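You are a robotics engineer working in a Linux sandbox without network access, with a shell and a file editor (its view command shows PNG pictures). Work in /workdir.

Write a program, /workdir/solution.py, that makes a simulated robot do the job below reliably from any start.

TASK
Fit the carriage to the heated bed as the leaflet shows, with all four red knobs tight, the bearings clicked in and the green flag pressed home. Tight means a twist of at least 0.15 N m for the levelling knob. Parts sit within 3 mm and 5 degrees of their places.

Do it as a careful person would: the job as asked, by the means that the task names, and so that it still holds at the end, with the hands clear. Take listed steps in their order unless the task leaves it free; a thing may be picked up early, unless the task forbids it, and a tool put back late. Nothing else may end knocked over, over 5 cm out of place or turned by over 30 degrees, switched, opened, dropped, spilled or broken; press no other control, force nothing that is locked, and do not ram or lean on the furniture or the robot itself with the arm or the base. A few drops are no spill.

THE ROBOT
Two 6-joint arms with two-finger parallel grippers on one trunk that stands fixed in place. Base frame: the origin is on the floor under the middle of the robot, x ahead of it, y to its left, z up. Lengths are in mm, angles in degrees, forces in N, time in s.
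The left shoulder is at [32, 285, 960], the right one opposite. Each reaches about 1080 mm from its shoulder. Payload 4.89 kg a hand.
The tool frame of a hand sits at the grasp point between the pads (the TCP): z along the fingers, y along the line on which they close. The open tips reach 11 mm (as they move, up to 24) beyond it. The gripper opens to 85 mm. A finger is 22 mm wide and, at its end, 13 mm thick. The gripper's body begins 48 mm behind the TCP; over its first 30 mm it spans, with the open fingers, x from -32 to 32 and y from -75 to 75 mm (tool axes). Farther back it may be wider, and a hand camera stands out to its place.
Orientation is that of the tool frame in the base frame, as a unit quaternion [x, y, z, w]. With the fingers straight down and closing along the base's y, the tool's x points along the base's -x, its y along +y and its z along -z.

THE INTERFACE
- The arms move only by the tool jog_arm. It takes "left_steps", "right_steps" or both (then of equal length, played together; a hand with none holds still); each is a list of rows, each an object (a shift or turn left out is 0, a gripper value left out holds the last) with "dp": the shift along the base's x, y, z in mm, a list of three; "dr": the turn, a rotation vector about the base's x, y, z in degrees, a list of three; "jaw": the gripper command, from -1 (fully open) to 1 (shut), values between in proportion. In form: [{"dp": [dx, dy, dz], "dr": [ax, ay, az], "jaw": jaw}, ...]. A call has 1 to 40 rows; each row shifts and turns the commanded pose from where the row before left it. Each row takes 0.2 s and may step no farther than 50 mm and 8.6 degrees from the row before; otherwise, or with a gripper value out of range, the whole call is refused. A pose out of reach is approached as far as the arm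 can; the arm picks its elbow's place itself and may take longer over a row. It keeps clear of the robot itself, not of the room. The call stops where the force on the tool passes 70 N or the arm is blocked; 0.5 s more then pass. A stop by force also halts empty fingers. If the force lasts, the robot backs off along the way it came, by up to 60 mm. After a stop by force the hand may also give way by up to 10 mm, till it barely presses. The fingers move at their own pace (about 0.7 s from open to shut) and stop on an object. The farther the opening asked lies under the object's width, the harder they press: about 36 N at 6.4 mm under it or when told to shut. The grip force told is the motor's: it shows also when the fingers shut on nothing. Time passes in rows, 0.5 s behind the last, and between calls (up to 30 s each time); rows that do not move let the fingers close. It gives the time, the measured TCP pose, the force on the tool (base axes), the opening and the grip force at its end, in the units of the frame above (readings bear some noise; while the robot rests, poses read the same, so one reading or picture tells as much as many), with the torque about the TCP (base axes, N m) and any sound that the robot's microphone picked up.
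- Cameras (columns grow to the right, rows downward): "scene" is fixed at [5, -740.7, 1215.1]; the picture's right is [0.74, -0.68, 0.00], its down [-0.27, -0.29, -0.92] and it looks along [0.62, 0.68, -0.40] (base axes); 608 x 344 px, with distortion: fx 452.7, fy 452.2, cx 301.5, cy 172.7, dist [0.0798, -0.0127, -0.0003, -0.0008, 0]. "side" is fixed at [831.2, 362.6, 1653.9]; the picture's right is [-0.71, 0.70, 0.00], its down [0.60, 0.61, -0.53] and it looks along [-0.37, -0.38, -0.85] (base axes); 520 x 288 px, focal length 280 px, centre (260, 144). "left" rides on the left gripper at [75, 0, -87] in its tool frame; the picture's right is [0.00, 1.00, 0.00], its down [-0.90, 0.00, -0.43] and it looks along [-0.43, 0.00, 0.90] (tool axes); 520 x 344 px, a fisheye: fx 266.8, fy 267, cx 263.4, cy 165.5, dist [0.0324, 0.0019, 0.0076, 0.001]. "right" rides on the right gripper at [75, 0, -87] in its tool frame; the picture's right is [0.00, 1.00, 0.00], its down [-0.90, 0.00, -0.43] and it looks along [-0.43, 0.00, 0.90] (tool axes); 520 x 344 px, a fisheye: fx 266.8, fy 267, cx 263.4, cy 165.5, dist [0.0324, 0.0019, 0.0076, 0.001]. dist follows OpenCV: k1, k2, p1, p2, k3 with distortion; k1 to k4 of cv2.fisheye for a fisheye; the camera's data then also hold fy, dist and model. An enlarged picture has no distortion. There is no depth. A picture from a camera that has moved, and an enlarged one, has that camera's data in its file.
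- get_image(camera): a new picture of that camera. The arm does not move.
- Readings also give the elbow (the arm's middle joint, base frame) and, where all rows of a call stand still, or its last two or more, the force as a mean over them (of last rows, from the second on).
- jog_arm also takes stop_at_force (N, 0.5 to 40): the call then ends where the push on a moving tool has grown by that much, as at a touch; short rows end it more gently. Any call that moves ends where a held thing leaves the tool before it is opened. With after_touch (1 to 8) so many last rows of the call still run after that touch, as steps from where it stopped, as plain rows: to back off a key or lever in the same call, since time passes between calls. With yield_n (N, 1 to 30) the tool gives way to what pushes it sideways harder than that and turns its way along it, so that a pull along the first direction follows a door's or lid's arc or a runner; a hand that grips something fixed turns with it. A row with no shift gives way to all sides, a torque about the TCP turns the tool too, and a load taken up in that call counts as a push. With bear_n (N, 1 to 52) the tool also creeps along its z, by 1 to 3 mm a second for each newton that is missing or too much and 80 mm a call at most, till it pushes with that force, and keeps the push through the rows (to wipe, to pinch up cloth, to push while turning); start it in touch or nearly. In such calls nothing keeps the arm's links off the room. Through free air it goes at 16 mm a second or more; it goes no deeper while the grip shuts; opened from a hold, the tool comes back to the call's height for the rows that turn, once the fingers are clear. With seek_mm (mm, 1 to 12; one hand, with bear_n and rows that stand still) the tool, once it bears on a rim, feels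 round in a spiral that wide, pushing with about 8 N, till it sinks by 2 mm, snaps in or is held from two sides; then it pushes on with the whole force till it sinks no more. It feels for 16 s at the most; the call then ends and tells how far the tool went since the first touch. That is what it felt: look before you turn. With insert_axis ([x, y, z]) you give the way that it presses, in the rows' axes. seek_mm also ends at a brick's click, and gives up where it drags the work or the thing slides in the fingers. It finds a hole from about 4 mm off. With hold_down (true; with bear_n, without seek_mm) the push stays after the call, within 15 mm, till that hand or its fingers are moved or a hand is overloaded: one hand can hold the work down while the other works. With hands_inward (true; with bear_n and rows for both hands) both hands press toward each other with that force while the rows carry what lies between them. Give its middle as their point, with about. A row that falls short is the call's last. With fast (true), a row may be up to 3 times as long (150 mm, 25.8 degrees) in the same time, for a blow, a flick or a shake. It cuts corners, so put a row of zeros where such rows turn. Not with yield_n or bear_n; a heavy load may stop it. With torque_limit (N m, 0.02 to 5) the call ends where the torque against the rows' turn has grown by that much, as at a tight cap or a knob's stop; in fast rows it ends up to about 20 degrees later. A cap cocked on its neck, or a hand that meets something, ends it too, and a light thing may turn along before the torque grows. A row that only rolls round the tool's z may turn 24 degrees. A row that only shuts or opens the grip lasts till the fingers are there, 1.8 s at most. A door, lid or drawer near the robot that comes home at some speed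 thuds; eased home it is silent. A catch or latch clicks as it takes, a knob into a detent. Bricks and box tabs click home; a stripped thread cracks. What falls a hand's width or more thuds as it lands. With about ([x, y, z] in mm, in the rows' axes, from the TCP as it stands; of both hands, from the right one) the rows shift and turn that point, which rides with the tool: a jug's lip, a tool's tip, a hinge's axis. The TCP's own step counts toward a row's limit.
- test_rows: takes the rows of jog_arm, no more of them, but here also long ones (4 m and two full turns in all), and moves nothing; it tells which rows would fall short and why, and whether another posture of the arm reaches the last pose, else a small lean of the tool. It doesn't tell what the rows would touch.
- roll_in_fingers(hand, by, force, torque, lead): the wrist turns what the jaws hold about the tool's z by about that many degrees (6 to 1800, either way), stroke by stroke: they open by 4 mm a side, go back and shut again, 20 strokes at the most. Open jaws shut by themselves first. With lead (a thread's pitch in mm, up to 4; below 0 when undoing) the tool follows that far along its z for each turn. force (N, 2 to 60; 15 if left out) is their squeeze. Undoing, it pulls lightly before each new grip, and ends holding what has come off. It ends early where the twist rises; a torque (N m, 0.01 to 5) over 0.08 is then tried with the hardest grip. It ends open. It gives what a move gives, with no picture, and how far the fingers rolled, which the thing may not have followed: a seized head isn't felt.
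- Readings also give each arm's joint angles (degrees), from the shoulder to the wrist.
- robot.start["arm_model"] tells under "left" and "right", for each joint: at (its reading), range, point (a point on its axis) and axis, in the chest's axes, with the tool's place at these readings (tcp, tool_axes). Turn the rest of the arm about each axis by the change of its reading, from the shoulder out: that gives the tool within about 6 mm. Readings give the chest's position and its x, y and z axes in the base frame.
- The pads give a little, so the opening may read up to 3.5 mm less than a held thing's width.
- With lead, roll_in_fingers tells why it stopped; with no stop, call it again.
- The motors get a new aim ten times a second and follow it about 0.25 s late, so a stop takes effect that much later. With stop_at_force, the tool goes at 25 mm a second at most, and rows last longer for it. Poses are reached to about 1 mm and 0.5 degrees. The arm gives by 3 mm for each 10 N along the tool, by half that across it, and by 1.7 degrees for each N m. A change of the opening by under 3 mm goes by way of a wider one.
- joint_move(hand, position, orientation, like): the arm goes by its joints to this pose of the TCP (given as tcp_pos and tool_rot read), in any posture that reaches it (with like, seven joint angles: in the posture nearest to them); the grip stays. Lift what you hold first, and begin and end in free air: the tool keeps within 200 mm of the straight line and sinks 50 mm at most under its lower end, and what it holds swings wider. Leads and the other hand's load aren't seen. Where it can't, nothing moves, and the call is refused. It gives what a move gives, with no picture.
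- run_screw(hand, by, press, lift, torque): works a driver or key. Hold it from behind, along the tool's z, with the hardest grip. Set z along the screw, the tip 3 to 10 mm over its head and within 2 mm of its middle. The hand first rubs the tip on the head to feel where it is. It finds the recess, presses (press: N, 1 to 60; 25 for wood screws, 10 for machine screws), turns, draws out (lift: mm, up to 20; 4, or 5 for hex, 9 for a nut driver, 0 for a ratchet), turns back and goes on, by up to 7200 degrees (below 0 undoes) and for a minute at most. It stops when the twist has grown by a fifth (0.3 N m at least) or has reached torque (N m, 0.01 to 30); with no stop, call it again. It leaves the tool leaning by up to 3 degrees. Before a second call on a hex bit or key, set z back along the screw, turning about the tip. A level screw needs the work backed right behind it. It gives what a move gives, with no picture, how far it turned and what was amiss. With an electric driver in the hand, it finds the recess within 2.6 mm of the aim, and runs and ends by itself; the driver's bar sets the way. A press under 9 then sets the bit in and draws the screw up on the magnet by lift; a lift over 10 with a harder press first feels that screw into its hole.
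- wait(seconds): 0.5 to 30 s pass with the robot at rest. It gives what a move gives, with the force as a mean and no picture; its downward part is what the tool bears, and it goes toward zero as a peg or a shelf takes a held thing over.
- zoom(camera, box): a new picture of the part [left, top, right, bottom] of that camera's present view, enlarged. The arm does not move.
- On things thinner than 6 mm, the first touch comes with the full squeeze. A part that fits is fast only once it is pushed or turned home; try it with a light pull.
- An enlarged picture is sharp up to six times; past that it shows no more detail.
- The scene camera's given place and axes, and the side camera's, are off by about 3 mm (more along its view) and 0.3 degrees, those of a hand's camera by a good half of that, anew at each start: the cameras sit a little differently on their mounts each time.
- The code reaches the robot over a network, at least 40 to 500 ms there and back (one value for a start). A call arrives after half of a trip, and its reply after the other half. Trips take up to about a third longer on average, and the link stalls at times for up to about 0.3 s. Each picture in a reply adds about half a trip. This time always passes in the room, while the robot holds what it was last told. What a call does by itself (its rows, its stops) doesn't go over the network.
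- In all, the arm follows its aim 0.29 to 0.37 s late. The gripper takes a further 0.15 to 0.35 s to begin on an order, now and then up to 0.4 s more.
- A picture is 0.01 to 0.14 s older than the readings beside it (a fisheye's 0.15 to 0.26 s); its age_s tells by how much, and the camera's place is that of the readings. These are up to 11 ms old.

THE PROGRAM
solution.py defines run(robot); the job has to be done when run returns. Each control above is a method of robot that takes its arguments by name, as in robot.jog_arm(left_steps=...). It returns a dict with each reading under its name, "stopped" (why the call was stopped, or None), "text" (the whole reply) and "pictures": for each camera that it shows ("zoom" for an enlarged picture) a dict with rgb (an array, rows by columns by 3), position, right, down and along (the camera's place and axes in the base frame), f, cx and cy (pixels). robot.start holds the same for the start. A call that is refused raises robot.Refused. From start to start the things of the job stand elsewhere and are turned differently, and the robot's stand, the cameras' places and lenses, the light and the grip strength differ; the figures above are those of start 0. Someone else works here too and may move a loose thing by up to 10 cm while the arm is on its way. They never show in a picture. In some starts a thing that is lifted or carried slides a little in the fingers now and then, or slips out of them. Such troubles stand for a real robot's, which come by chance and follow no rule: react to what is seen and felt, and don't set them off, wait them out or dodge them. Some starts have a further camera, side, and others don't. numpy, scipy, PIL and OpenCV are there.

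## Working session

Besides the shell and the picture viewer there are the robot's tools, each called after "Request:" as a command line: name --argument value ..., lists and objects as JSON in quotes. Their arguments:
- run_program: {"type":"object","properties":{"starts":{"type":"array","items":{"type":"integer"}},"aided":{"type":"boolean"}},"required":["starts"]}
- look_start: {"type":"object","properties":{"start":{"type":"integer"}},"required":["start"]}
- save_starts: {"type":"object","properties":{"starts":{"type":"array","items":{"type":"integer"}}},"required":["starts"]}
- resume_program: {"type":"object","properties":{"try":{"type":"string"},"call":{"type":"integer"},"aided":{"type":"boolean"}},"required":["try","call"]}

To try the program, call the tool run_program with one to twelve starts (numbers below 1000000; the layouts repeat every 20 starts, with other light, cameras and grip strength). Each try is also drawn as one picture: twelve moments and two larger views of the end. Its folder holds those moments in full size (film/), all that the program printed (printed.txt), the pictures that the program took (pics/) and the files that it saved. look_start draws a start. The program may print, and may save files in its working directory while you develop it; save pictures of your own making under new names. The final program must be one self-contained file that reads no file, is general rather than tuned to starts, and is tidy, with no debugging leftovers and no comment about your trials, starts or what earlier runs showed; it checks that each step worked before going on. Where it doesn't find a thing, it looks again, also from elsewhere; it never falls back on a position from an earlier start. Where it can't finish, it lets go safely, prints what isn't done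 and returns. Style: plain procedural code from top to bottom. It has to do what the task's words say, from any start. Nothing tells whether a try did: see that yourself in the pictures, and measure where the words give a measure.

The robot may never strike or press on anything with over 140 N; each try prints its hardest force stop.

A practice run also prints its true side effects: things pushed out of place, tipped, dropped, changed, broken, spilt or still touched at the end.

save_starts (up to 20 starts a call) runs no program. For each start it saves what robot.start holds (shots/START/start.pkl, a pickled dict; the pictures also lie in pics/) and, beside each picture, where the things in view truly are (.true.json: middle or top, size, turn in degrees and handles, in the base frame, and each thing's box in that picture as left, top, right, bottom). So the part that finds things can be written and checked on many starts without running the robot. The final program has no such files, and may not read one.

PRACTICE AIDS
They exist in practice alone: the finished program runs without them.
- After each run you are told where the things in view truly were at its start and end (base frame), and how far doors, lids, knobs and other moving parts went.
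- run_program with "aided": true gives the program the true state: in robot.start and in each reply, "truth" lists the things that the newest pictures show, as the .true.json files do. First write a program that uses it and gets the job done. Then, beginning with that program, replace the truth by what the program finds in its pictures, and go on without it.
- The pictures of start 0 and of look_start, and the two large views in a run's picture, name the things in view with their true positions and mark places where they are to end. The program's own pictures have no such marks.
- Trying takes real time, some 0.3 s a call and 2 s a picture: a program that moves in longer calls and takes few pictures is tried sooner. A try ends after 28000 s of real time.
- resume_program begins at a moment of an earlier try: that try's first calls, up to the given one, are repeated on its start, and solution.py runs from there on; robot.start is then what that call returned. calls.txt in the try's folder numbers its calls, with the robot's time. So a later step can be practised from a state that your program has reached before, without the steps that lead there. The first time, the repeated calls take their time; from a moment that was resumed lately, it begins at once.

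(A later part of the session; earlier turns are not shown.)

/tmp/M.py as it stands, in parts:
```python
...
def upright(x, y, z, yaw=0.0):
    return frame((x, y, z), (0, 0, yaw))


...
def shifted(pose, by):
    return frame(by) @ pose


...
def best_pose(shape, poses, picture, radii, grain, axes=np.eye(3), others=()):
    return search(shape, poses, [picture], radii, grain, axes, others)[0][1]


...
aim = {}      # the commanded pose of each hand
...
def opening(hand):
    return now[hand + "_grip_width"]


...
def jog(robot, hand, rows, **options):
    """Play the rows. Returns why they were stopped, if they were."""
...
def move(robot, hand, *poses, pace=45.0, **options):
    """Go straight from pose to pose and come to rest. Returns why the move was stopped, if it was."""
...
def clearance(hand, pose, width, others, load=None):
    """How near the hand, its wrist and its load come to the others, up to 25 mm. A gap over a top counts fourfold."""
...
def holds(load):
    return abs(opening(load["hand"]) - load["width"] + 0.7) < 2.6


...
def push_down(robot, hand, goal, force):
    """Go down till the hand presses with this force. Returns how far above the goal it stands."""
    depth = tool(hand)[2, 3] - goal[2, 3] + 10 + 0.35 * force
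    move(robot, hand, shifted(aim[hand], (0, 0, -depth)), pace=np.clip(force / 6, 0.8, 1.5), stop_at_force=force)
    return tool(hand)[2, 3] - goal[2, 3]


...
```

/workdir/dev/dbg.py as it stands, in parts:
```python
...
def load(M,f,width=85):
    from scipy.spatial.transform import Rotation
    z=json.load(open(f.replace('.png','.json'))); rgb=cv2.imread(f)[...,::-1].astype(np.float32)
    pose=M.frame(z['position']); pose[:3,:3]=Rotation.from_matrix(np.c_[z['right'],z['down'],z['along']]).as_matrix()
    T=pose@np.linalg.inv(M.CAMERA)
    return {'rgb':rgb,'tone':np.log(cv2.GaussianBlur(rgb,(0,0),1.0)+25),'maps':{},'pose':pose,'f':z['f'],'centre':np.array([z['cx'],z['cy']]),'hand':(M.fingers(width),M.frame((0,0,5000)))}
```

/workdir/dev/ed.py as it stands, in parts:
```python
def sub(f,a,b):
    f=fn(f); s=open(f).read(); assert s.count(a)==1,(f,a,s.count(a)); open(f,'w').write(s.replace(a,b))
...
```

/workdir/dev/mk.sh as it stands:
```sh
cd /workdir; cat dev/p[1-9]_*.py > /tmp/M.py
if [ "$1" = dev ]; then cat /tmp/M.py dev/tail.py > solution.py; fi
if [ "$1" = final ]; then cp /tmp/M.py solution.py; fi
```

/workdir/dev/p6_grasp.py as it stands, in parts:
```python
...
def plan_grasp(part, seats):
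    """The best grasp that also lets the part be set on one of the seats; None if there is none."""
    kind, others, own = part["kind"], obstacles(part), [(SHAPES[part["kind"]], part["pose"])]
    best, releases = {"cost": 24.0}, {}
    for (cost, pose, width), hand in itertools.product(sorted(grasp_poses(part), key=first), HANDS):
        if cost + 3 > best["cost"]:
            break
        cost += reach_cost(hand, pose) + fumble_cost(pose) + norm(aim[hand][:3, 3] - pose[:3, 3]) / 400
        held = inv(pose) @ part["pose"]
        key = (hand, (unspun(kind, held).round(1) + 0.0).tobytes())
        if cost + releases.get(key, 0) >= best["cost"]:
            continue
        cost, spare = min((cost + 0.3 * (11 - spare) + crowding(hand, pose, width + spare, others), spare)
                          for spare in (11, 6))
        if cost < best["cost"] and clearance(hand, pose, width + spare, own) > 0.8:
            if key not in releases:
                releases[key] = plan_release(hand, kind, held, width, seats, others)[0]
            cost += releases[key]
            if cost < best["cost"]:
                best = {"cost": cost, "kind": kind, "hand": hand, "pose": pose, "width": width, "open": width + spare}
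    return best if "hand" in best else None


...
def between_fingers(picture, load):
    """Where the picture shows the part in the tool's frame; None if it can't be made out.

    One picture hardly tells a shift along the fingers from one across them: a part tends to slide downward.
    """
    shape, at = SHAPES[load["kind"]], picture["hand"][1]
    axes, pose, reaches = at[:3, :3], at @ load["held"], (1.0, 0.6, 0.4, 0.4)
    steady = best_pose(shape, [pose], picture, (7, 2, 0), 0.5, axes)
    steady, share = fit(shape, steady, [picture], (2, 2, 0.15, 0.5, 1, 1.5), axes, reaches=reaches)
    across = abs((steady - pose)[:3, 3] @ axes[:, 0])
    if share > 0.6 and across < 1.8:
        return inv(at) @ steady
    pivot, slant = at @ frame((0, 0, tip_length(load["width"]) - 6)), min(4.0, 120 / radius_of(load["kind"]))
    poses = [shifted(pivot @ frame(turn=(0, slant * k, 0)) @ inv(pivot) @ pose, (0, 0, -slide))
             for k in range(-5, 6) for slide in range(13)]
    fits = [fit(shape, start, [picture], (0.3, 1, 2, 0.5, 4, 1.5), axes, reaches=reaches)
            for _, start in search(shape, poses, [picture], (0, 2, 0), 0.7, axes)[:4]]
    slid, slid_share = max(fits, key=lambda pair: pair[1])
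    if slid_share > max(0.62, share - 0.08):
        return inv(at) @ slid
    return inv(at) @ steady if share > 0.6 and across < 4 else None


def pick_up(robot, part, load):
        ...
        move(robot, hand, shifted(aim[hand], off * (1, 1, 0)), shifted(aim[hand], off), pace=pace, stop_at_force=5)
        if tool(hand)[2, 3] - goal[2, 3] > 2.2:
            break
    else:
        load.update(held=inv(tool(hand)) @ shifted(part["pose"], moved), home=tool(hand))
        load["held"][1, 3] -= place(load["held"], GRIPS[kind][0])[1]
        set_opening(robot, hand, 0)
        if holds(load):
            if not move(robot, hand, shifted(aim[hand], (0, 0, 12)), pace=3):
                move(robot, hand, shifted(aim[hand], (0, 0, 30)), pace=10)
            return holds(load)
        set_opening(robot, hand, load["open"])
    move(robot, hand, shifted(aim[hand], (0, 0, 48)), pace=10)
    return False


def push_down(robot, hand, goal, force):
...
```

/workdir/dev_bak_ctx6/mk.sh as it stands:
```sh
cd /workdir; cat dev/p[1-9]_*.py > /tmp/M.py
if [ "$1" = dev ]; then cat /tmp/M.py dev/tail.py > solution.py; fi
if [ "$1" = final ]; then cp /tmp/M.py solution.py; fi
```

```bash
cd /workdir; cat dev/p3_robot.py dev/p4_find.py
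```

```text
# ---------------------------------------------------------------- the robot

HANDS = ("left", "right")
FINGERS_DOWN = frame(turn=(0, 180, 0))
CAMERA_TILT = 25.5
CAMERA = frame((75, 0, -87), (0, -CAMERA_TILT, 0)) @ frame(turn=(0, 0, 90))

now = {}      # the newest readings
aim = {}      # the commanded pose of each hand
bias = {}     # how far each hand camera's readings are shifted and turned in the base's axes
mount = {}    # the correction of each hand camera's place on its hand
lens = {}     # each hand camera's own data
arm = {}      # each arm's model
offset = {}   # the correction of each arm's readings, so that both see the bed at the same place
things = []   # what stands in its place or has been fitted: kind and pose
parts = []    # the loose parts that were seen: kind, pose and score
misses = []   # the kinds and places of parts that a closer look did not confirm
fumbles = []  # the tool poses of grasps that failed
sounds = []   # what was heard


def note(reply):
    now.update({key: value for key, value in reply.items() if key != "pictures"})
    sounds.extend(line for line in reply["text"].splitlines() if line.startswith("heard"))
    return reply


def tool(hand):
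    turn = np.degrees(Rotation.from_quat(now[hand + "_tool_rot"]).as_rotvec())
    return offset[hand] @ frame(now[hand + "_tcp_pos"], turn)


def opening(hand):
    return now[hand + "_grip_width"]


def tip_length(width):
    """How far the fingertips reach beyond the TCP at this opening."""
    return float(np.interp(width, (0, 21, 32, 42, 53, 64, 75, 85), (24.2, 24, 23.3, 22.2, 20.3, 17.7, 14.5, 11)))


def fingers(width):
    tip = tip_length(width)
    return joined(*[box((-11, 11), (a * width / 2, a * (width / 2 + 13)), (tip - 60, tip)) for a in SIGNS],
                  box((-32, 32), (-75, 75), (-78, -48)))


def shoulder(hand):
    return np.add(now["chest position"], arm[hand]["point"][0])


def azimuth(hand, point):
    """The heading of the arm's plane when its wrist stands over the point."""
    reach = (point - shoulder(hand))[:2]
    aside = math.degrees(math.asin(min(1, 134 / norm(reach))))
    return heading(reach) + (aside if hand == "left" else -aside)


def tool_yaw(pose):
    level = frame(turn=lean_of(pose))[:3, :3].T @ pose[:3, :3]
    return heading(-level[:, 0])


def lean_of(pose):
    """The turn that tips a tool pointing straight down to the direction of this one."""
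    x, y, z = pose[:3, 2]
    return np.array([y, -x, 0]) * math.degrees(math.atan2(math.hypot(x, y), -z)) / max(math.hypot(x, y), 1e-9)


def pointing(at, yaw, lean=(0, 0, 0)):
    return frame(at, lean) @ upright(0, 0, 0, yaw) @ FINGERS_DOWN


def wrist_turn(hand, pose):
    return wrap(tool_yaw(pose) - azimuth(hand, place(pose, (0, 0, -242))))


def wrist_joints(hand, pose):
    """The level direction in which the arm points, and the middles of its first two wrist joints."""
    wrist = place(pose, (0, 0, -242))
    outward, across = upright(0, 0, 0, azimuth(hand, wrist))[:3, :2].T
    link = np.cross(across, pose[:3, 2])
    second = wrist + 100 * link / norm(link)
    return outward, np.array([second + (127 if hand == "left" else -127) * across, second])


def stretch(hand, pose):
    """How far the elbow has to span, from the shoulder to the wrist, for this tool pose."""
    outward, joints = wrist_joints(hand, pose)
    span = joints[0] - shoulder(hand)
    return math.copysign(math.hypot(span @ outward, span[2]), span @ outward)


def body_gap(hand, pose):
    """How near the hand and its wrist come to the robot's platform, to their own shoulder and to the parked arm."""
    joints, own, side = wrist_joints(hand, pose)[1], shoulder(hand), 1 if hand == "left" else -1
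    on_hand = [(0, 0, -242), (0, 0, -170), (0, 45, -70), (0, -45, -70), (75, 0, -100), (0, 0, -10)]
    points = np.vstack([joints, place(pose, on_hand)])
    other = own * (1, -1, 1)
    parked = other + (120, 69 * side, 0)
    gaps = [np.maximum(points[:, 0] - 154, points[:, 2] - 796)]
    for start, link, radius in ((own, np.array([0, 0, -200]), 80), (own, 1.09 * (joints[1] - joints[0]), 78),
                                (other, parked - other, 87), (parked, np.array([-94, 161 * side, 384]), 78)):
        along = np.clip((points - start) @ link / (link @ link), 0, 1)
        gaps.append(norm(points - start - np.outer(along, link), axis=1) - radius)
    return (np.min(gaps, 0) - (82, 54, 49, 45, 42, 42, 26, 41)).min()


def reach_left(hand, pose):
    """How far the pose is from the limits of the arm; below 0 beyond them."""
    span = stretch(hand, pose)
    return min(810 - span, span - 120, 164 - abs(wrist_turn(hand, pose)), body_gap(hand, pose) - 8)


def poses_between(hand, start, end, pace):
    """The poses of a straight move, pace mm apart at most, that turns the wrist the way that its range allows."""
    yaw, lean = tool_yaw(start), lean_of(start)
    shift, tip, turn = end[:3, 3] - start[:3, 3], lean_of(end) - lean, wrap(tool_yaw(end) - yaw)
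    turn += 360 * round((wrist_turn(hand, end) - wrist_turn(hand, start) - turn) / 360)
    count = max(1, math.ceil(norm(shift) / pace), math.ceil(math.hypot(turn, norm(tip)) / 7.5))
    return [pointing(start[:3, 3] + s * shift, yaw + s * turn, lean + s * tip) for s in np.linspace(0, 1, count + 1)]


def jog(robot, hand, rows, **options):
    """Play the rows. Returns why they were stopped, if they were."""
    for done in range(0, len(rows), 40):
        reply = note(robot.jog_arm(**{hand + "_steps": rows[done:done + 40]}, **options))
        if reply["stopped"]:
            aim[hand] = tool(hand)
            return reply["stopped"]
    return None


def move(robot, hand, *poses, pace=45.0, **options):
    """Go straight from pose to pose and come to rest. Returns why the move was stopped, if it was."""
    rows = []
    for pose in poses:
        path = poses_between(hand, aim[hand], pose, pace)
        for a, b in zip(path, path[1:]):
            rows.append({"dp": (b[:3, 3] - a[:3, 3]).tolist(), "dr": turn_between(a, b).tolist()})
        rows.append({})
        aim[hand] = pose
    return jog(robot, hand, rows + [{}], **options)


def set_opening(robot, hand, width):
    jog(robot, hand, [{"jaw": float(np.clip(1 - width / 42.5, -1, 1))}, {}, {}])


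def settle(robot, hand, goal, within=0.35):
    """The arm lands a little off each time: correct it till it stands at the goal."""
    for _ in range(7):
        off, turned = goal[:3, 3] - tool(hand)[:3, 3], turn_between(tool(hand), goal)
        if norm(off[:2]) < within and abs(off[2]) < 3 * within and norm(turned) < 0.7 * within:
            break
        move(robot, hand, nudged(aim[hand], 0.7 * np.r_[off, turned], np.eye(3)))


def take_picture(robot, hand, point, half):
    """An enlarged picture that shows at least half mm on each side of the point."""
    x, y, z = place(inv(tool(hand) @ CAMERA), point)
    own = lens[hand]
    off_axis = math.atan2(math.hypot(x, y), z)
    size = max(30.0, own["f"] * math.atan2(half, norm((x, y, z))))
    middle = np.array([own["cx"], own["cy"]]) + own["f"] * off_axis * np.array([x, y]) / max(1e-6, math.hypot(x, y))
    limit = np.array(own["rgb"].shape[1::-1])
    middle = middle.clip(20, limit - 20)
    corners = np.r_[(middle - size).clip(0), np.minimum(middle + size, limit)]
    zoom = note(robot.zoom(camera=hand, box=[int(c) for c in corners]))["pictures"]["zoom"]
    pose = frame(zoom["position"])
    pose[:3, :3] = Rotation.from_matrix(np.c_[zoom["right"], zoom["down"], zoom["along"]]).as_matrix()
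    rgb = np.asarray(zoom["rgb"], np.float32)
    return {"rgb": rgb, "tone": np.log(cv2.GaussianBlur(rgb, (0, 0), 1.0) + 25), "maps": {},
            "pose": offset[hand] @ nudged(pose, -bias[hand], np.eye(3)) @ mount[hand],
            "f": zoom["f"], "centre": np.array([zoom["cx"], zoom["cy"]]), "hand": (fingers(opening(hand)), tool(hand))}


def viewing(point, distance, yaw, lean=(0, 0, 0), above_axis=10.0):
    """A tool pose from which the hand camera sees the point, so many degrees above its axis."""
    pose = pointing((0, 0, 0), yaw, lean)
    a = math.radians(CAMERA_TILT - above_axis)
    return shifted(pose, point - place(pose, CAMERA[:3, 3] + distance * np.array([-math.sin(a), 0, math.cos(a)])))


def remove_bias(hand, pictures):
    """The camera rides rigidly on the hand: what doesn't turn with the hand is an error of its readings."""
    slopes, gaps = [0.2 * np.eye(6)[3:]], [np.zeros((3, 2))]
    for picture in pictures:
        at, camera = picture["hand"][1], picture["pose"]
        slopes.append(np.c_[at[:3, :3], np.eye(3)])
        gaps.append(np.c_[(camera - at @ CAMERA)[:3, 3], turn_between(at @ CAMERA, camera)])
    error = np.linalg.lstsq(np.vstack(slopes), np.vstack(gaps), rcond=None)[0][3:].T.ravel()
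    bias[hand] = bias[hand] + error
    for picture in pictures:
        picture["pose"] = nudged(picture["pose"], -error, np.eye(3))


def fit_camera(hand, bed, pictures):
    """Fit the bed and the hand camera's place on its mount together. Returns the bed and the share of edges found."""
    give = np.array([5, 5, 10, 0.15, 0.15, 3, 1.5, 1.5, 3, 0.13, 0.13, 0.13])
    drawn = np.zeros(12)
    seen_at = [best_pose(SHAPES["bed"], [bed], p, (10, 10, 0), 1.0, p["pose"][:3, :3]) for p in pictures]
    seen_at = [fit(SHAPES["bed"], pose, [picture], (5, 5, 10, 0.01, 0.01, 2), reaches=(0.8, 0.6, 0.4))[0]
               for pose, picture in zip(seen_at, pictures)]
    for reach, width in ((0.5, 10), (0.8, 0.4), (0.5, 0.25), (0.4, 0.2)):
        found, total = [], 0
        for pose, picture in zip(seen_at, pictures):
            edges = seen_edges(SHAPES["bed"], pose, picture)
            if len(edges):
                unit = max(4.0, pixels_per_mm(picture, place(pose, edges[:, :3].mean(0))))
                pixels, normals, good = match_edges(picture, pose, edges, reach * unit)
                found.append((picture, edges[good, :3], pixels[good], normals[good] / unit))
                total += len(edges)

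        def errors(step):
            moved, tweak = nudged(bed, step[:6], np.eye(3)), frame(step[6:9], step[9:])
            return np.concatenate([
                ((project({**p, "pose": p["pose"] @ tweak}, place(moved, points)) - pixels) * normals).sum(1)
                for p, points, pixels, normals in found])

        step = robust_step(errors, give, drawn, width)
        share = (abs(errors(step)) < 0.3).sum() / total
        bed, drawn, tweak = nudged(bed, step[:6], np.eye(3)), drawn + step, frame(step[6:9], step[9:])
        mount[hand], seen_at = mount[hand] @ tweak, [bed] * len(pictures)
        for picture in pictures:
            picture["pose"] = picture["pose"] @ tweak
    return bed, share


# ---------------------------------------------------------------- finding things in a picture

HUES = {"red": (-12, 13), "orange": (14, 33), "yellow": (34, 62), "green": (80, 140), "blue": (195, 235)}
STANDING, LYING, ON_EDGE, UPSIDE_DOWN = (frame(turn=turn) for turn in ((0, 0, 0), (0, 90, 0), (90, 0, 0), (180, 0, 0)))

ROUND = ("knob", "long spacer", "short spacer", "bearing")
ON_BENCH = (2, 2, 0.01, 0.01, 0.01, 5)

# colour, how much of the part shows it, the spread of its spot, and the ways it rests with their turning periods
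LOOKS = {
    "carriage": ("orange", 0.1, 30, [(STANDING, 360)]),
    "knob": ("red", 0.8, 10, [(STANDING, 360 / 14), (LYING, 360), (UPSIDE_DOWN, 360 / 14)]),
    "strain relief": ("orange", 0.8, 9, [(STANDING, 360)]),
    "long spacer": ("yellow", 0.7, 5, [(STANDING, 1), (LYING, 180)]),
    "flag": ("green", 0.8, 6, [(STANDING, 180), (LYING, 360), (ON_EDGE, 360)]),
    "short spacer": ("grey", 0.9, 5, [(STANDING, 1), (LYING, 180)]),
    "bearing": ("grey", 0.9, 6, [(LYING, 180)]),
}


def colour_mask(picture, colour):
    if colour not in picture["maps"]:
        smooth = cv2.GaussianBlur(picture["rgb"], (0, 0), 1)
        hue, strength, brightness = cv2.split(cv2.cvtColor(smooth, cv2.COLOR_RGB2HSV))
        vivid = (strength > 0.3) & (brightness > 10) if colour == "green" else (strength > 0.45) & (brightness > 35)
        low, high = HUES.get(colour, (0, 0))
        picture["maps"][colour] = ~vivid if colour == "grey" else vivid & ((hue - low) % 360 < high - low)
    return picture["maps"][colour]


def spots(picture, colour, spread, level):
    """The points of the level where the colour gathers; grey things show by differing from what surrounds them."""
    scale = picture["f"] / (picture["pose"][2, 3] - level)
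    mask = colour_mask(picture, colour)
    if colour == "grey":
        grey = picture["rgb"].mean(2).astype(np.uint8)
        around = cv2.medianBlur(grey, min(255, 2 * int(20 * scale) + 1)) + 10.0
        colourless = cv2.erode(mask.astype(np.uint8), np.ones((2 * int(5 * scale) + 1,) * 2)) > 0
        mask = colourless & (abs(np.log((grey + 10.0) / around)) > 0.18)
    shrink = spread * scale / 3
    small = cv2.resize(mask.astype(np.float32), None, fx=1 / shrink, fy=1 / shrink, interpolation=cv2.INTER_AREA)
    heat = cv2.GaussianBlur(small, (0, 0), 3)
    peaks = (heat >= cv2.dilate(heat, np.ones((13, 13)))) & (heat > (0.3 if spread < 20 else 0.15))
    middles = cv2.connectedComponentsWithStats(peaks.astype(np.uint8))[3][1:]
    return on_level(picture, (middles + 0.5) * shrink - 0.5, level)


def edge_points(kind, pose):
    return place(pose, SHAPES[kind]["edges"][:, :3])


def colour_share(picture, kind, pose):
    """How well the part's outline agrees with where the picture shows its colour, from 0 to 1."""
    colour, share = LOOKS[kind][:2]
    pixels = project(picture, edge_points(kind, pose))
    low, high = pixels.min(0), pixels.max(0)
    steps = np.linspace(-0.15, 1.15, 32)
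    pixels = low + (high - low) * np.stack(np.meshgrid(steps, steps), -1).reshape(-1, 2)
    pixels = pixels[in_view(picture, pixels)]
    eye, beyond = picture["pose"][:3, 3], on_level(picture, pixels, pose[2, 3] - 50)
    free = ~hidden(beyond, eye, *picture["hand"])
    inside = hidden(beyond, eye, SHAPES[kind], pose)[free]
    coloured = colour_mask(picture, colour)[tuple(pixels[free, ::-1].astype(int).T)]
    spilt = 0 if colour == "grey" else (coloured & ~inside).sum()
    return min(1.0, (coloured & inside).sum() / max(1, inside.sum() + spilt) / share)


def middle_of(kind, pose):
    return place(pose, SHAPES[kind]["bounds"].mean(0))


def radius_of(kind):
    return norm(SHAPES[kind]["edges"][:, :3] - middle_of(kind, STANDING), axis=1).max()


def at_rest(kind, way, point, yaw=0.0):
    """The pose of the part when it rests this way on the point."""
    foot = edge_points(kind, way)[:, 2].min()
    return upright(*point, yaw) @ shifted(way, -np.r_[middle_of(kind, way)[:2], foot])


def bearing_tones(picture, pose, along, across):
    """The brightness on a grid over the bearing and its surroundings, as the camera faces it."""
    facing = pose @ upright(0, 0, 0, heading(place(inv(pose), picture["pose"][:3, 3])))
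    points = [[(math.sqrt(max(0, 7.5 ** 2 - y * y)), y, z) for y in across] for z in along]
    return sample(picture["tone"], project(picture, place(facing, points))).mean(2)


def stripe_share(picture, pose):
    """A bearing shows even stripes along its axis that stop at both ends; the brightest outshines its surroundings."""
    along, across = np.linspace(-15, 15, 7), np.linspace(-6.75, 6.75, 13)
    body, ends = bearing_tones(picture, pose, along, across), bearing_tones(picture, pose, (-27, -20, 20, 27), across)
    uneven, beside = body.std(0).mean(), bearing_tones(picture, pose, along, (-11, 11)).mean(0).max()
    stripes = (abs(np.diff(body.mean(0))).sum() - 3 * uneven) / 0.5
    stop = min((ends[0] - ends[1]).std(), (ends[2] - ends[3]).std()) / (uneven + 0.05)
    shine = 0.7 + (body.mean(0).max() - beside) / 0.3
    return float(np.clip((stripes, stop, shine), (0, 0.1, 0.4), 1).prod())


def pattern_share(picture, kind, pose):
    """How well the part's face agrees, from 0 to 1.

    A short spacer shows a plain ring round its hole, a knob a brass nut on top only.
    """
    towards = place(inv(pose), picture["pose"][:3, 3])
    if kind == "bearing":
        return stripe_share(picture, pose)
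    if kind == "knob" and abs(towards[2]) > 0.25 * norm(towards):
        points = np.array([ring(0, 0, math.copysign(5.5, towards[2]), radius)[:, :3] for radius in (2, 3, 4, 5)])
        red, green, blue = sample(picture["rgb"], project(picture, place(pose, points))).T
        brass = ((green - blue) > 0.33 * red + 3).mean() > 0.08
        return 1.0 if brass == (towards[2] > 0) else 0.5
    if kind == "short spacer" and abs(towards[2]) > 0.7 * norm(towards):
        points = np.array([ring(0, 0, math.copysign(7, towards[2]), radius)[:, :3] for radius in (1, 5.4)])
        hole, face = sample(picture["tone"], project(picture, place(pose, points))).mean(2)
        return float(np.clip((face.mean() - hole.mean()) / 0.4, 0, 1) * np.clip(1.5 - face.std() / 0.08, 0, 1))
    return 0.5 if kind == "short spacer" else 1.0


def likeness(picture, kind, pose):
    return colour_share(picture, kind, pose) * pattern_share(picture, kind, pose)


def agreement(pictures, kind, pose, give):
    """Fit the part to the pictures. Returns how well it agrees with them, from 0 to 1, and its pose."""
    pose, share = fit(SHAPES[kind], pose, pictures, give, reaches=(1.2, 0.7, 0.4))
    if len(pictures) > 1:
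        stiff = (0.3, 0.3, 0.01, 0.01, 0.01, 0.01)
        share = np.mean([fit(SHAPES[kind], pose, [picture], stiff, reaches=(0.6, 0.4))[1] for picture in pictures])
    shown = in_view(pictures[0], project(pictures[0], edge_points(kind, pose))).mean()
    return share * shown * np.mean([likeness(picture, kind, pose) for picture in pictures]), pose


def resting_matches(picture, kind, point, reach, grain):
    """For each way that the part may rest near the point, its best match as a (score, pose) pair."""
    for way, period in LOOKS[kind][3]:
        radius = norm(edge_points(kind, at_rest(kind, way, point))[:, :2] - point[:2], axis=1).max()
        count = math.ceil(period / math.degrees(2 * grain / radius))
        poses = [at_rest(kind, way, point, period * k / count) for k in range(count)]
        matches = search(SHAPES[kind], poses, [picture], (reach, reach, 0), grain)[:4]
        yield max(((score * likeness(picture, kind, pose), pose) for score, pose in matches), key=first)


def top_of(kind, pose):
    return edge_points(kind, pose)[:, 2].max()


def sticks_in(kind, pose):
    """Whether the part would stick in the bench, the bed or the bearing rest at this pose."""
    points = edge_points(kind, pose)
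    for thing in things:
        if thing["kind"] in ("bench", "bed", "rest"):
            planes = SHAPES[thing["kind"]]["solids"]
            gaps = (planes[..., :3] @ place(inv(thing["pose"]), points).T - planes[..., 3:]).max(1).min(0)
            if (gaps < -1.5).mean() > 0.02:
                return True
    return False


def raised_match(pictures, kind, resting, steep=False):
    """The best match of a part that may lie or lean on something; resting is how it looks in the first picture."""
    middle, eye = middle_of(kind, resting), pictures[0]["pose"][:3, 3]
    axes = [resting[:3, k] for k in range(2 if kind in ROUND else 3) if abs(resting[2, k]) < 0.5]
    step = min(11.0, 300 / radius_of(kind))
    turns = [np.zeros(3)] + [step * k * axis for axis in axes for k in (-2, -1, 1, 2)]
    if steep:
        grid = itertools.product(np.arange(-3, 4) * 1.3 * step, repeat=len(axes))
        turns = [np.dot(tilts, axes) for tilts in grid if norm(tilts) < 4.2 * step]
    poses = [frame(middle + (eye - middle) * lift / (eye[2] - middle[2]), turn) @ shifted(resting, -middle)
             for lift in (0, 3, 6, 9, 13, 18, 23, 28, 33) for turn in turns]
    poses = [pose for pose in poses if not sticks_in(kind, pose)]
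    starts = search(SHAPES[kind], poses, pictures, (7, 7, 0) if steep else (3, 3, 0), 1.4 if steep else 1.0)[:4]
    if steep:
        nudges = np.array(list(itertools.product([0], [0], *[(-1, 0, 1)] * 4))) * (0, 0, 2.5, 0.6 * step, 0.6 * step, 9)
        groups = [[nudged(pose, nudge, pose[:3, :3]) for nudge in nudges] for _, pose in starts]
        starts = [search(SHAPES[kind], poses, pictures, (3, 3, 0), 1.0)[0] for poses in groups]
    return max((agreement(pictures, kind, pose, (2, 2, 3, 5, 5, 5)) for _, pose in starts), key=first)
```

```bash
cd /workdir; cat dev/tail.py; cat dev/ed.py; cat dev/sum.py; ls dev; ls runs | tail -30; cat /tmp/r1.py; cat /tmp/r2.py
```

```text
# ---- development log
import pickle, time, traceback
_LOGF=open('log.txt','w'); _REC=[]; _N=[0]
def _ps(T): return str(np.round(T[:3,3],1).tolist()).replace(' ','')+str(np.round(turn_between(np.eye(4),T),1).tolist()).replace(' ','')
def _r(v,n=1): return str(np.round(v,n).tolist()).replace(' ','')
def _log(*a): print(f"{now.get('t',0):.0f}",*a,file=_LOGF,flush=True)
def _wrap(name,after):
    f=globals()[name]
    def g(*a,**k):
        before=(a[2]['pose'].copy() if name=='measure_base' else None); t=time.process_time()
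        r=f(*a,**k); after(r,a,k,before,time.process_time()-t); return r
    globals()[name]=g
_LAST={}
def _pic(r,a,k,b,t):
    r['n']=_N[0]; _N[0]+=1; _REC.append({'n':r['n'],'pose':r['pose'],'f':r['f'],'centre':r['centre'],'tool':r['hand'][1],'open':opening(a[1]),'fits':[],'t':now['t']})
_wrap('take_picture',_pic)
def _fit(r,a,k,b,t):
    kind=[n for n,s in SHAPES.items() if s is a[0]][0]; _LAST['share']=r[1]; _LAST['pose']=r[0]; _LAST['n']=a[2][-1]['n']
    for p in a[2]: _REC[p['n']]['fits']=_REC[p['n']]['fits'][-7:]+[(kind,r[0],r[1])]
    caller=traceback.extract_stack(limit=3)[0].name
    if caller in('pick_up','seen_on_seat'): _log('   ',caller,f"#{_LAST['n']} share {r[1]:.2f} col {colour_share(a[2][0],kind,r[0]):.2f}")
    if caller=='between_fingers' and a[3][0]==2: _LAST['steady']=r
_wrap('fit',_fit)
def _jog(r,a,k,b,t):
    h=a[1]; heard=[l for l in now['text'].splitlines() if l.startswith('heard') or 'first touch' in l]
    if r and k.get('stop_at_force')==5 and any(f.name=='pick_up' for f in traceback.extract_stack(limit=5)): _log('    BLOCKED',_r(tool(h)[:3,3]),now[h+'_contact_force'])
    if heard or (r and not any(w in str(r) for w in('as much as was asked','torque grew'))): _log('    JOG',h,str(r)[30:150] if 'as much as was asked' not in str(r) else 'touch',heard,_r(tool(h)[:3,3]),'open',opening(h),'F',now[h+'_contact_force'])
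_wrap('jog',_jog)
_wrap('locate',lambda r,a,k,b,t:_log('  locate',a[0]['kind'],f"#{a[1][0]['n']} sc {a[0]['score']:.2f}",r,_ps(a[0]['pose']),f"top {top_of(a[0]['kind'],a[0]['pose']):.1f} cpu {t:.0f}"))
_wrap('plan_grasp',lambda r,a,k,b,t:_log('  plan',r and f"{r['hand']} cost {r['cost']:.1f} w {r['width']} open {r['open']} lean {norm(lean_of(r['pose'])):.0f} at {_r(r['pose'][:3,3])}",f'cpu {t:.0f}'))
_wrap('pick_up',lambda r,a,k,b,t:_log('  pick',r,'open',opening(a[2]['hand'])))
def _bf(r,a,k,b,t):
    _log('  inhand',f"#{a[0]['n']} steady {_LAST['steady'][1]:.2f}",('SLID lost' if r is None else '' if np.allclose(a[0]['hand'][1]@r,_LAST['steady'][0]) else 'SLID to '+_r(r[:3,3]-a[1]['held'][:3,3])+_r(turn_between(a[1]['held'],r)))+' d '+_r((h:=inv(a[0]['hand'][1])@_LAST['steady'][0])[:3,3]-a[1]['held'][:3,3])+_r(turn_between(a[1]['held'],h)))
    if r is not None: _REC[a[0]['n']]['fits'].append((a[1]['kind'],a[0]['hand'][1]@r,1))
_wrap('between_fingers',_bf)
_wrap('measure_base',lambda r,a,k,b,t:_log('  base',f"#{_LAST['n']} {_LAST['share']:.2f}",_ps(inv(b)@a[2]['pose'])))
_wrap('push_down',lambda r,a,k,b,t:_log('  push gap',round(r,1),'xy',_r(tool(a[1])[:2,3]-a[2][:2,3]),'F',now.get(a[1]+'_mean force'),'clicks',clicks()))
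_wrap('click_in',lambda r,a,k,b,t:_log('  click_in',r,clicks()))
_wrap('tighten',lambda r,a,k,b,t:_log('  tighten',r))
_wrap('press_home',lambda r,a,k,b,t:_log('  press_home',r))
_wrap('roll',lambda r,a,k,b,t:(a[2]==-16 or a[2]==-3) and _log('    roll',a[2],bool(r),'M',now[a[1]+'_moment'][2],'F',now.get(a[1]+'_mean force'),'open',opening(a[1])))
_wrap('seen_on_seat',lambda r,a,k,b,t:_log('  seated',a[2],None if r is None else _r(r[:3,3]-a[3][:3,3])))
_wrap('set_down',lambda r,a,k,b,t:_log('  SET DOWN'))
_wrap('take_stock',lambda r,a,k,b,t:_log('  stock',f"#{a[0]['n']} cpu {t:.0f}",[(p['kind'][:2],round(float(p['score']),2)) for kk in COUNTS for p in likely(kk)] if now['t']>125 else ''))
_wrap('try_part',lambda r,a,k,b,t:_log('TRY',a[1]['kind'],'FAILED' if r is None else 'ok'))
_wrap('calibrate',lambda r,a,k,b,t:_log('calibrate',a[1],r is not None and _ps(r),_ps(mount[a[1]]),_r(bias[a[1]],2)))
_try=try_part
def try_part(robot,*a):
    if now['t']>3200: raise RuntimeError('time cap')
    return _try(robot,*a)
_run=run
def run(robot):
    try: _run(robot)
    finally:
        _log('END cpu',round(time.process_time()),'clicks',clicks()); pickle.dump({'rec':_REC,'things':things},open('rec.pkl','wb'))
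def sub(f,a,b):
    f=fn(f); s=open(f).read(); assert s.count(a)==1,(f,a,s.count(a)); open(f,'w').write(s.replace(a,b))
def cut(f,a,b,new):
    f=fn(f); s=open(f).read(); i=s.index(a); j=s.index(b,i+1) if b else len(s); open(f,'w').write(s[:i]+new+s[j:])
def fn(f):
    import glob; return glob.glob(f'/workdir/dev/p{f}_*.py')[0]
def put(name,new):
    "replace the top-level function called name"
    import glob,re
    for f in glob.glob('/workdir/dev/p[1-9]_*.py'):
        s=open(f).read(); m=re.search(r'^def '+name+r'\(.*?(?=\n\n\n|\Z)',s,re.S|re.M)
        if m: open(f,'w').write(s[:m.start()]+new.strip('\n')+(s[m.end():] or '\n')); return
    raise KeyError(name)
import sys,glob,re
"condensed logs: only what is unusual"
for d in sorted(glob.glob(f'/workdir/runs/{sys.argv[1]}_start*')):
    if len(sys.argv)>2 and d.split('start')[-1] not in sys.argv[2:]: continue
    L=open(d+'/log.txt').read().splitlines(); print('=====',d.split('/')[-1],[l for l in L if 'END cpu' in l][-1],open(d+'/printed.txt').read().strip()[:100].splitlines()[0])
    block=[]
    for l in L:
        block.append(l)
        if ' TRY ' in l:
            txt='\n'.join(block); gaps=re.findall(r'push gap (\S+)',txt)
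            flags=[w for w in('SLID','SET DOWN','left the tool','pop','crack','thud','BLOCKED') if w in txt]
            M=re.findall(r'roll -\d+ \w+ M (\S+)',txt); n=len(re.findall('roll -16',txt))
            extra=f' strokes {n} M {M[n-1:]}' if n else ''
            pl=re.findall(r'plan (\w+) cost (\S+).* lean (\d+)',txt)
            stops=[x[:70] for x in re.findall(r'JOG \w+ stopped in row \d+ \(\w+ hand\): (.*)',txt) if not any(w in x for w in('it sank','as much as was','left the tool'))]
            print(l,pl[-1] if pl else '','gaps',' '.join(gaps),'snap' if 'snap' in txt else '',*flags,extra,*stops)
            block=[]
__pycache__
c0.npy
c1.npy
dbg.py
ed.py
lay.py
lib0.py
m_locate.py
m_reach.py
m_survey.py
mdl.py
meas.py
mk.sh
mont.py
p1_geom.py
p2_fit.py
p3_robot.py
p4_find.py
p5_move.py
p6_grasp.py
p7_fit.py
show.py
st1.pkl
sum.py
t1.pkl
t2.pkl
tail.py
x1.py
x1h.py
x2.py
x3.py
x4.py
x5.py
x6.py
x7.py
028_start138
028_start139
028_start140
028_start141
028_start142
028_start143
028_start144
028_start145
028_start146
028_start147
028_start148
028_start154
029_start138
029_start139
029_start140
029_start141
029_start142
029_start148
030_start149
030_start150
030_start151
030_start152
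030_start153
030_start155
030_start156
030_start157
030_start158
030_start159
030_start166
030_start168
import sys,glob,re; sys.path[:0]=['/tmp','/workdir/dev']
import M,dbg,show,numpy as np,pickle
from numpy.linalg import inv,norm
np.set_printoptions(precision=1,suppress=True,linewidth=200)
def cases(pattern,kind):
    for d in sorted(glob.glob(f'/workdir/runs/{pattern}')):
        run=d.split('/')[-1]; D=pickle.load(open(d+'/rec.pkl','rb')); done=0
        fixed=[t for t in D['things'] if t['kind'] not in M.COUNTS]; fitted=[t for t in D['things'] if t['kind'] in M.COUNTS]
        for l in open(d+'/log.txt'):
            if re.search(r'TRY .* ok',l): done+=1
            m=re.search(r'locate '+kind+r' #(\d+) sc \S+ (\w+) (\[.*?\])(\[.*?\])',l)
            if m:
                M.things[:]=fixed+fitted[:done]; n=int(m.group(1)); pose=M.frame(eval(m.group(3)),eval(m.group(4)))
                yield run,n,m.group(2),pose
if __name__=='__main__':
  for run,n,ok,pose in cases(sys.argv[1],'bearing'):
    pics=[show.pic(run,k)[0] for k in (n,n-1)]; kind='bearing'
    ground=M.ground_under(pics[0],M.middle_of(kind,pose))
    out=f'{run[-3:]} #{n} {ok} {pose[:3,3]}'
    for score,resting in M.resting_matches(pics[0],kind,ground,16,1.0):
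        flat,raised=M.agreement(pics,kind,resting,M.ON_BENCH),M.raised_match(pics,kind,resting)
        for name,(s,T) in(('flat',flat),('raised',raised)): out+=f" | {name} {s:.2f} {T[:3,3]} tilt {np.degrees(np.arcsin(T[2,2])):.0f}"
    print(out,flush=True)
import sys,time; sys.path[:0]=['/tmp','/workdir/dev']
from r1 import *
kind=sys.argv[2]
for run,n,ok,pose in cases(sys.argv[1],kind):
    pics=[show.pic(run,k)[0] for k in (n,n-1)]; out=f'{run[-3:]} #{n} {ok} {pose[:3,3]}'; t=time.time()
    for jit in((0,0,0),(3,-2,0)):
        part={'kind':kind,'pose':M.shifted(pose,jit)}; r=M.locate(part,pics); T=part['pose']
        out+=f" | {r} {M.agreement(pics,kind,T,(.1,.1,.01,.01,.01,.01))[0]:.2f} d {T[:3,3]-pose[:3,3]} tilt {np.degrees(np.arcsin(T[2,2])):.0f}"
    print(out,f'{time.time()-t:.1f}',flush=True)
```

```bash
cd /workdir; cp -r dev dev_bak_ctx7; PYTHONPATH=dev python3 - <<'E'
from ed import *
sub(6,'''        if cost < best["cost"] and clearance(hand, pose, width + spare, own) > 0.8:
            if key not in releases:
''','''        if cost >= best["cost"] or clearance(hand, pose, width + spare, own) < 0.8:
            continue
        if clearance(hand, pose, width, others) > 0.8:
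            if key not in releases:
''')
sub(6,'''    steady = best_pose(shape, [pose], picture, (7, 2, 0), 0.5, axes)
''','''    spins = (0, 4, -4, 8, -8, 12) if load["kind"] == "knob" else (0,)
    steady = best_pose(shape, [pose @ upright(0, 0, 0, spin) for spin in spins], picture, (7, 2, 0), 0.5, axes)
''')
sub(6,'''            if not move(robot, hand, shifted(aim[hand], (0, 0, 12)), pace=3):
                move(robot, hand, shifted(aim[hand], (0, 0, 30)), pace=10)
            return holds(load)
''','''            if not move(robot, hand, shifted(aim[hand], (0, 0, 12)), pace=3):
                move(robot, hand, shifted(aim[hand], (0, 0, 30)), pace=10)
            if holds(load):
                return True
            jog(robot, hand, [{}] * 4)
            if opening(hand) > 3:
                push_down(robot, hand, load["home"], 4)
''')
E
sh dev/mk.sh; ls runs/030_start168 | head; ls runs/030_start168/pics | head; ls runs/030_start168/pics | wc -l; cat dev/show.py; ls shots | head -50; nproc; df -h . | tail -1
```

```text
calls.txt
film
film.png
log.txt
pics
printed.txt
rec.pkl
solution.py
000_left.json
000_left.png
000_right.json
000_right.png
000_scene.json
000_scene.png
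000_side.json
000_side.png
004_zoom.json
004_zoom.png
240
import sys,glob,pickle,cv2,numpy as np
sys.path[:0]=['/tmp','/workdir/dev']
import M,dbg
def pic(run,n):
    rec=pickle.load(open(f'/workdir/runs/{run}/rec.pkl','rb'))['rec'][n]
    f=sorted(glob.glob(f'/workdir/runs/{run}/pics/*_zoom.png'),key=lambda s:int(s.split('/')[-1].split('_')[0]))[n]
    rgb=cv2.imread(f)[...,::-1].astype(np.float32)
    return {'rgb':rgb,'tone':np.log(cv2.GaussianBlur(rgb,(0,0),1.0)+25),'maps':{},'pose':rec['pose'],'f':rec['f'],'centre':rec['centre'],'hand':(M.fingers(rec['open']),rec['tool']),'n':n},rec
if __name__=='__main__':
    out,cols,size=sys.argv[1],int(sys.argv[2]),int(sys.argv[3]); ims=[]
    for a in sys.argv[4:]:
        if '_start' in a: run=a; continue
        raw=a.endswith('r'); n=int(a.rstrip('r'))
        p,rec=pic(run,n)
        im=dbg.overlay(M,p,[] if raw else [(k,T) for k,T,s in rec['fits'][-1:]])
        s=size/max(im.shape[:2]); im=cv2.resize(im,None,fx=s,fy=s,interpolation=cv2.INTER_AREA)
        c=np.zeros((size,size,3),np.uint8); c[:im.shape[0],:im.shape[1]]=im[:size,:size]
        cv2.putText(c,f'{run[-7:]} #{n}',(2,12),0,0.45,(0,255,255),1); ims.append(c)
    while len(ims)%cols: ims.append(ims[0]*0)
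    cv2.imwrite(out,np.vstack([np.hstack(ims[i:i+cols]) for i in range(0,len(ims),cols)]))
0
1
10
11
12
13
14
15
16
17
18
19
2
3
4
5
6
7
8
9
2
/dev/vda        252G  3.7G   78G   5% /
```

```bash
cd /workdir; grep -n -B3 -A12 "BLOCKED" runs/030_start168/log.txt | cut -c1-200 | head -60; python3 dev/sum.py 030 | grep -E "=====|FAILED|SLID|SET DOWN|left the tool|pop|crack|thud|BLOCKED" | cut -c1-170
```

```text
152-1664   plan left cost 10.8 w 15 open 26 lean 0 at [707.7,-5.9,773.0] cpu 11
153-1681     pick_up #84 share 0.81 col 1.00
154-1686     pick_up #85 share 0.84 col 1.00
155:1688     BLOCKED [708.6,-5.8,780.9] [-0.4, 1.1, 0.1]
156-1691   pick False open 25.8
157-1691 TRY bearing FAILED
158-1698   stock #86 cpu 1 [('fl', 0.39), ('be', 0.39), ('be', 0.37), ('be', 0.27)]
159-1709   locate bearing #88 sc 0.37 True [708.0,-5.6,753.9][-121.8,45.5,85.2] top 768.4 cpu 0
160-1709   plan left cost 10.7 w 15 open 26 lean 21 at [704.4,1.9,775.3] cpu 8
161-1723     pick_up #89 share 0.65 col 1.00
162-1728     pick_up #90 share 0.75 col 1.00
163-1737   pick True open 15.1
164-1742   inhand #91 steady 0.68  d [0.3,0.2,0.0][0.0,0.0,-0.3]
165-1742   base #92 0.56 [-2.0,0.3,-0.0][-0.0,0.0,0.0]
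166-1757   push gap 5.5 xy [-0.1,0.1] F [0.14, 0.29, -0.29] clicks 0
167-1760     JOG left it sank and bears again, or is held from two sides; the commanded pose is now the measured one ['the left tool went since the first touch: [-0.1, -0.2, -0.2]', 'heard: snap'] [57
===== 030_start149 1644 END cpu 56 clicks 4 All parts are fitted.
1448 TRY bearing ok ('left', '13.2', '20') gaps 1.2 -0.4 snap SLID 
===== 030_start150 1919 END cpu 51 clicks 4 All parts are fitted.
===== 030_start151 1820 END cpu 47 clicks 4 All parts are fitted.
540 TRY carriage ok ('left', '1.3', '0') gaps 17.0 -0.8  SLID 
===== 030_start152 1770 END cpu 51 clicks 4 All parts are fitted.
===== 030_start153 1862 END cpu 55 clicks 4 All parts are fitted.
===== 030_start155 1798 END cpu 46 clicks 4 All parts are fitted.
1594 TRY bearing ok ('left', '7.6', '0') gaps -0.2 -0.3 snap pop 
===== 030_start156 1837 END cpu 52 clicks 4 All parts are fitted.
542 TRY knob FAILED ('right', '0.9', '0') gaps   
===== 030_start157 1813 END cpu 69 clicks 4 All parts are fitted.
352 TRY long spacer FAILED  gaps   
1413 TRY bearing FAILED ('left', '6.0', '0') gaps   left the tool 
1615 TRY bearing FAILED  gaps   
1744 TRY bearing ok ('left', '9.6', '20') gaps 1.9 0.1 -0.7 snap pop 
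===== 030_start158 1826 END cpu 56 clicks 4 All parts are fitted.
186 TRY strain relief FAILED ('right', '2.5', '0') gaps 0.3  SET DOWN 
===== 030_start159 1847 END cpu 98 clicks 4 All parts are fitted.
132 TRY strain relief FAILED ('right', '2.7', '0') gaps   
1363 TRY bearing FAILED ('left', '9.1', '0') gaps   
1378 TRY bearing FAILED  gaps   left the tool 
1421 TRY bearing FAILED ('left', '10.3', '8') gaps   
1456 TRY bearing FAILED ('left', '9.0', '0') gaps   
1532 TRY bearing ok ('left', '10.2', '10') gaps 4.9 1.9 -0.3 snap pop 
===== 030_start166 1628 END cpu 61 clicks 4 All parts are fitted.
1101 TRY knob FAILED ('left', '1.0', '0') gaps 2.5  SLID SET DOWN 
1362 TRY bearing FAILED ('left', '11.1', '32') gaps -0.2  SET DOWN 
===== 030_start168 2095 END cpu 75 clicks 4 All parts are fitted.
1646 TRY knob ok ('right', '1.7', '0') gaps -0.6  SLID  strokes 8 M ['-0.31']
1691 TRY bearing FAILED ('left', '10.8', '0') gaps   BLOCKED 
1782 TRY bearing ok ('left', '10.7', '21') gaps 5.5 2.1 0.3 snap pop 
1981 TRY flag FAILED ('right', '2.8', '0') gaps   left the tool 
```

```bash
cd /workdir; ls shots/8 shots/8/pics; python3 - <<'E'
import json,glob
for f in glob.glob('shots/8/pics/*.true.json'):
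    d=json.load(open(f)); L=d if isinstance(d,list) else d.get('things',d)
    print(f); 
    for t in L: print('  ',{k:v for k,v in t.items() if k!='box'})
    break
E
```

```text
shots/8:
pics
start.pkl

shots/8/pics:
000_left.json
000_left.png
000_left.true.json
000_right.json
000_right.png
000_right.true.json
000_scene.json
000_scene.png
000_scene.true.json
000_side.json
000_side.png
000_side.true.json
shots/8/pics/000_side.true.json
   {'name': 'strain relief', 'centre': [562.0, -161.0, 748.0], 'size': [42.0, 26.0, 16.0], 'yaw': 76.0, 'tilt': 0, 'foot_top_z': [740.0, 756.0]}
   {'name': 'short spacer', 'centre': [441.0, -109.0, 747.0], 'size': [16.0, 16.0, 14.0], 'yaw': 22.0, 'tilt': 0, 'foot_top_z': [740.0, 754.0]}
   {'name': 'long spacer', 'centre': [486.0, -162.0, 749.0], 'size': [16.0, 16.0, 18.0], 'yaw': 3.0, 'tilt': 0, 'foot_top_z': [740.0, 758.0]}
   {'name': 'long spacer', 'centre': [542.0, -93.0, 749.0], 'size': [16.0, 16.0, 18.0], 'yaw': 42.0, 'tilt': 0, 'foot_top_z': [740.0, 758.0]}
   {'name': 'long spacer', 'centre': [609.0, -70.0, 749.0], 'size': [16.0, 16.0, 18.0], 'yaw': -143.0, 'tilt': 0, 'foot_top_z': [740.0, 758.0]}
   {'name': 'bed carriage', 'centre': [740.0, 264.0, 751.0], 'size': [180.0, 178.0, 22.0], 'yaw': 31.0, 'tilt': 0, 'foot_top_z': [740.0, 762.0]}
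   {'name': 'linear bearing', 'centre': [708.0, -6.0, 754.0], 'size': [45.0, 15.0, 15.0], 'yaw': -44.0, 'tilt': 17, 'foot_top_z': [740.0, 767.0]}
   {'name': 'linear bearing', 'centre': [944.0, 125.0, 747.0], 'size': [45.0, 15.0, 15.0], 'yaw': -143.0, 'tilt': 0, 'foot_top_z': [740.0, 755.0]}
   {'name': 'linear bearing', 'centre': [801.0, 123.0, 747.0], 'size': [45.0, 15.0, 15.0], 'yaw': -136.0, 'tilt': 0, 'foot_top_z': [740.0, 755.0]}
   {'name': 'levelling knob', 'centre': [400.0, -63.0, 745.0], 'size': [40.0, 40.0, 11.0], 'yaw': -123.0, 'tilt': 0, 'foot_top_z': [740.0, 751.0]}
   {'name': 'levelling knob', 'centre': [442.0, -223.0, 745.0], 'size': [40.0, 40.0, 11.0], 'yaw': 75.0, 'tilt': 0, 'foot_top_z': [740.0, 751.0]}
   {'name': 'levelling knob', 'centre': [470.0, -18.0, 745.0], 'size': [40.0, 40.0, 11.0], 'yaw': 69.0, 'tilt': 0, 'foot_top_z': [740.0, 751.0]}
   {'name': 'levelling knob', 'centre': [350.0, 4.0, 745.0], 'size': [40.0, 40.0, 11.0], 'yaw': 144.0, 'tilt': 0, 'foot_top_z': [740.0, 751.0]}
   {'name': 'end stop flag', 'centre': [525.0, -122.0, 758.0], 'size': [10.0, 18.0, 36.0], 'yaw': 52.0, 'tilt': 0, 'foot_top_z': [740.0, 776.0]}
   {'name': 'heated bed', 'centre': [576.0, 88.0, 761.0], 'size': [200.0, 200.0, 42.0], 'yaw': -135.0, 'tilt': 0, 'foot_top_z': [740.0, 782.0]}
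   {'name': 'bed leaflet', 'centre': [852.0, -175.0, 873.0], 'size': [420.0, 193.0, 265.0], 'yaw': -147.0, 'tilt': 0, 'foot_top_z': [740.0, 1005.0]}
```

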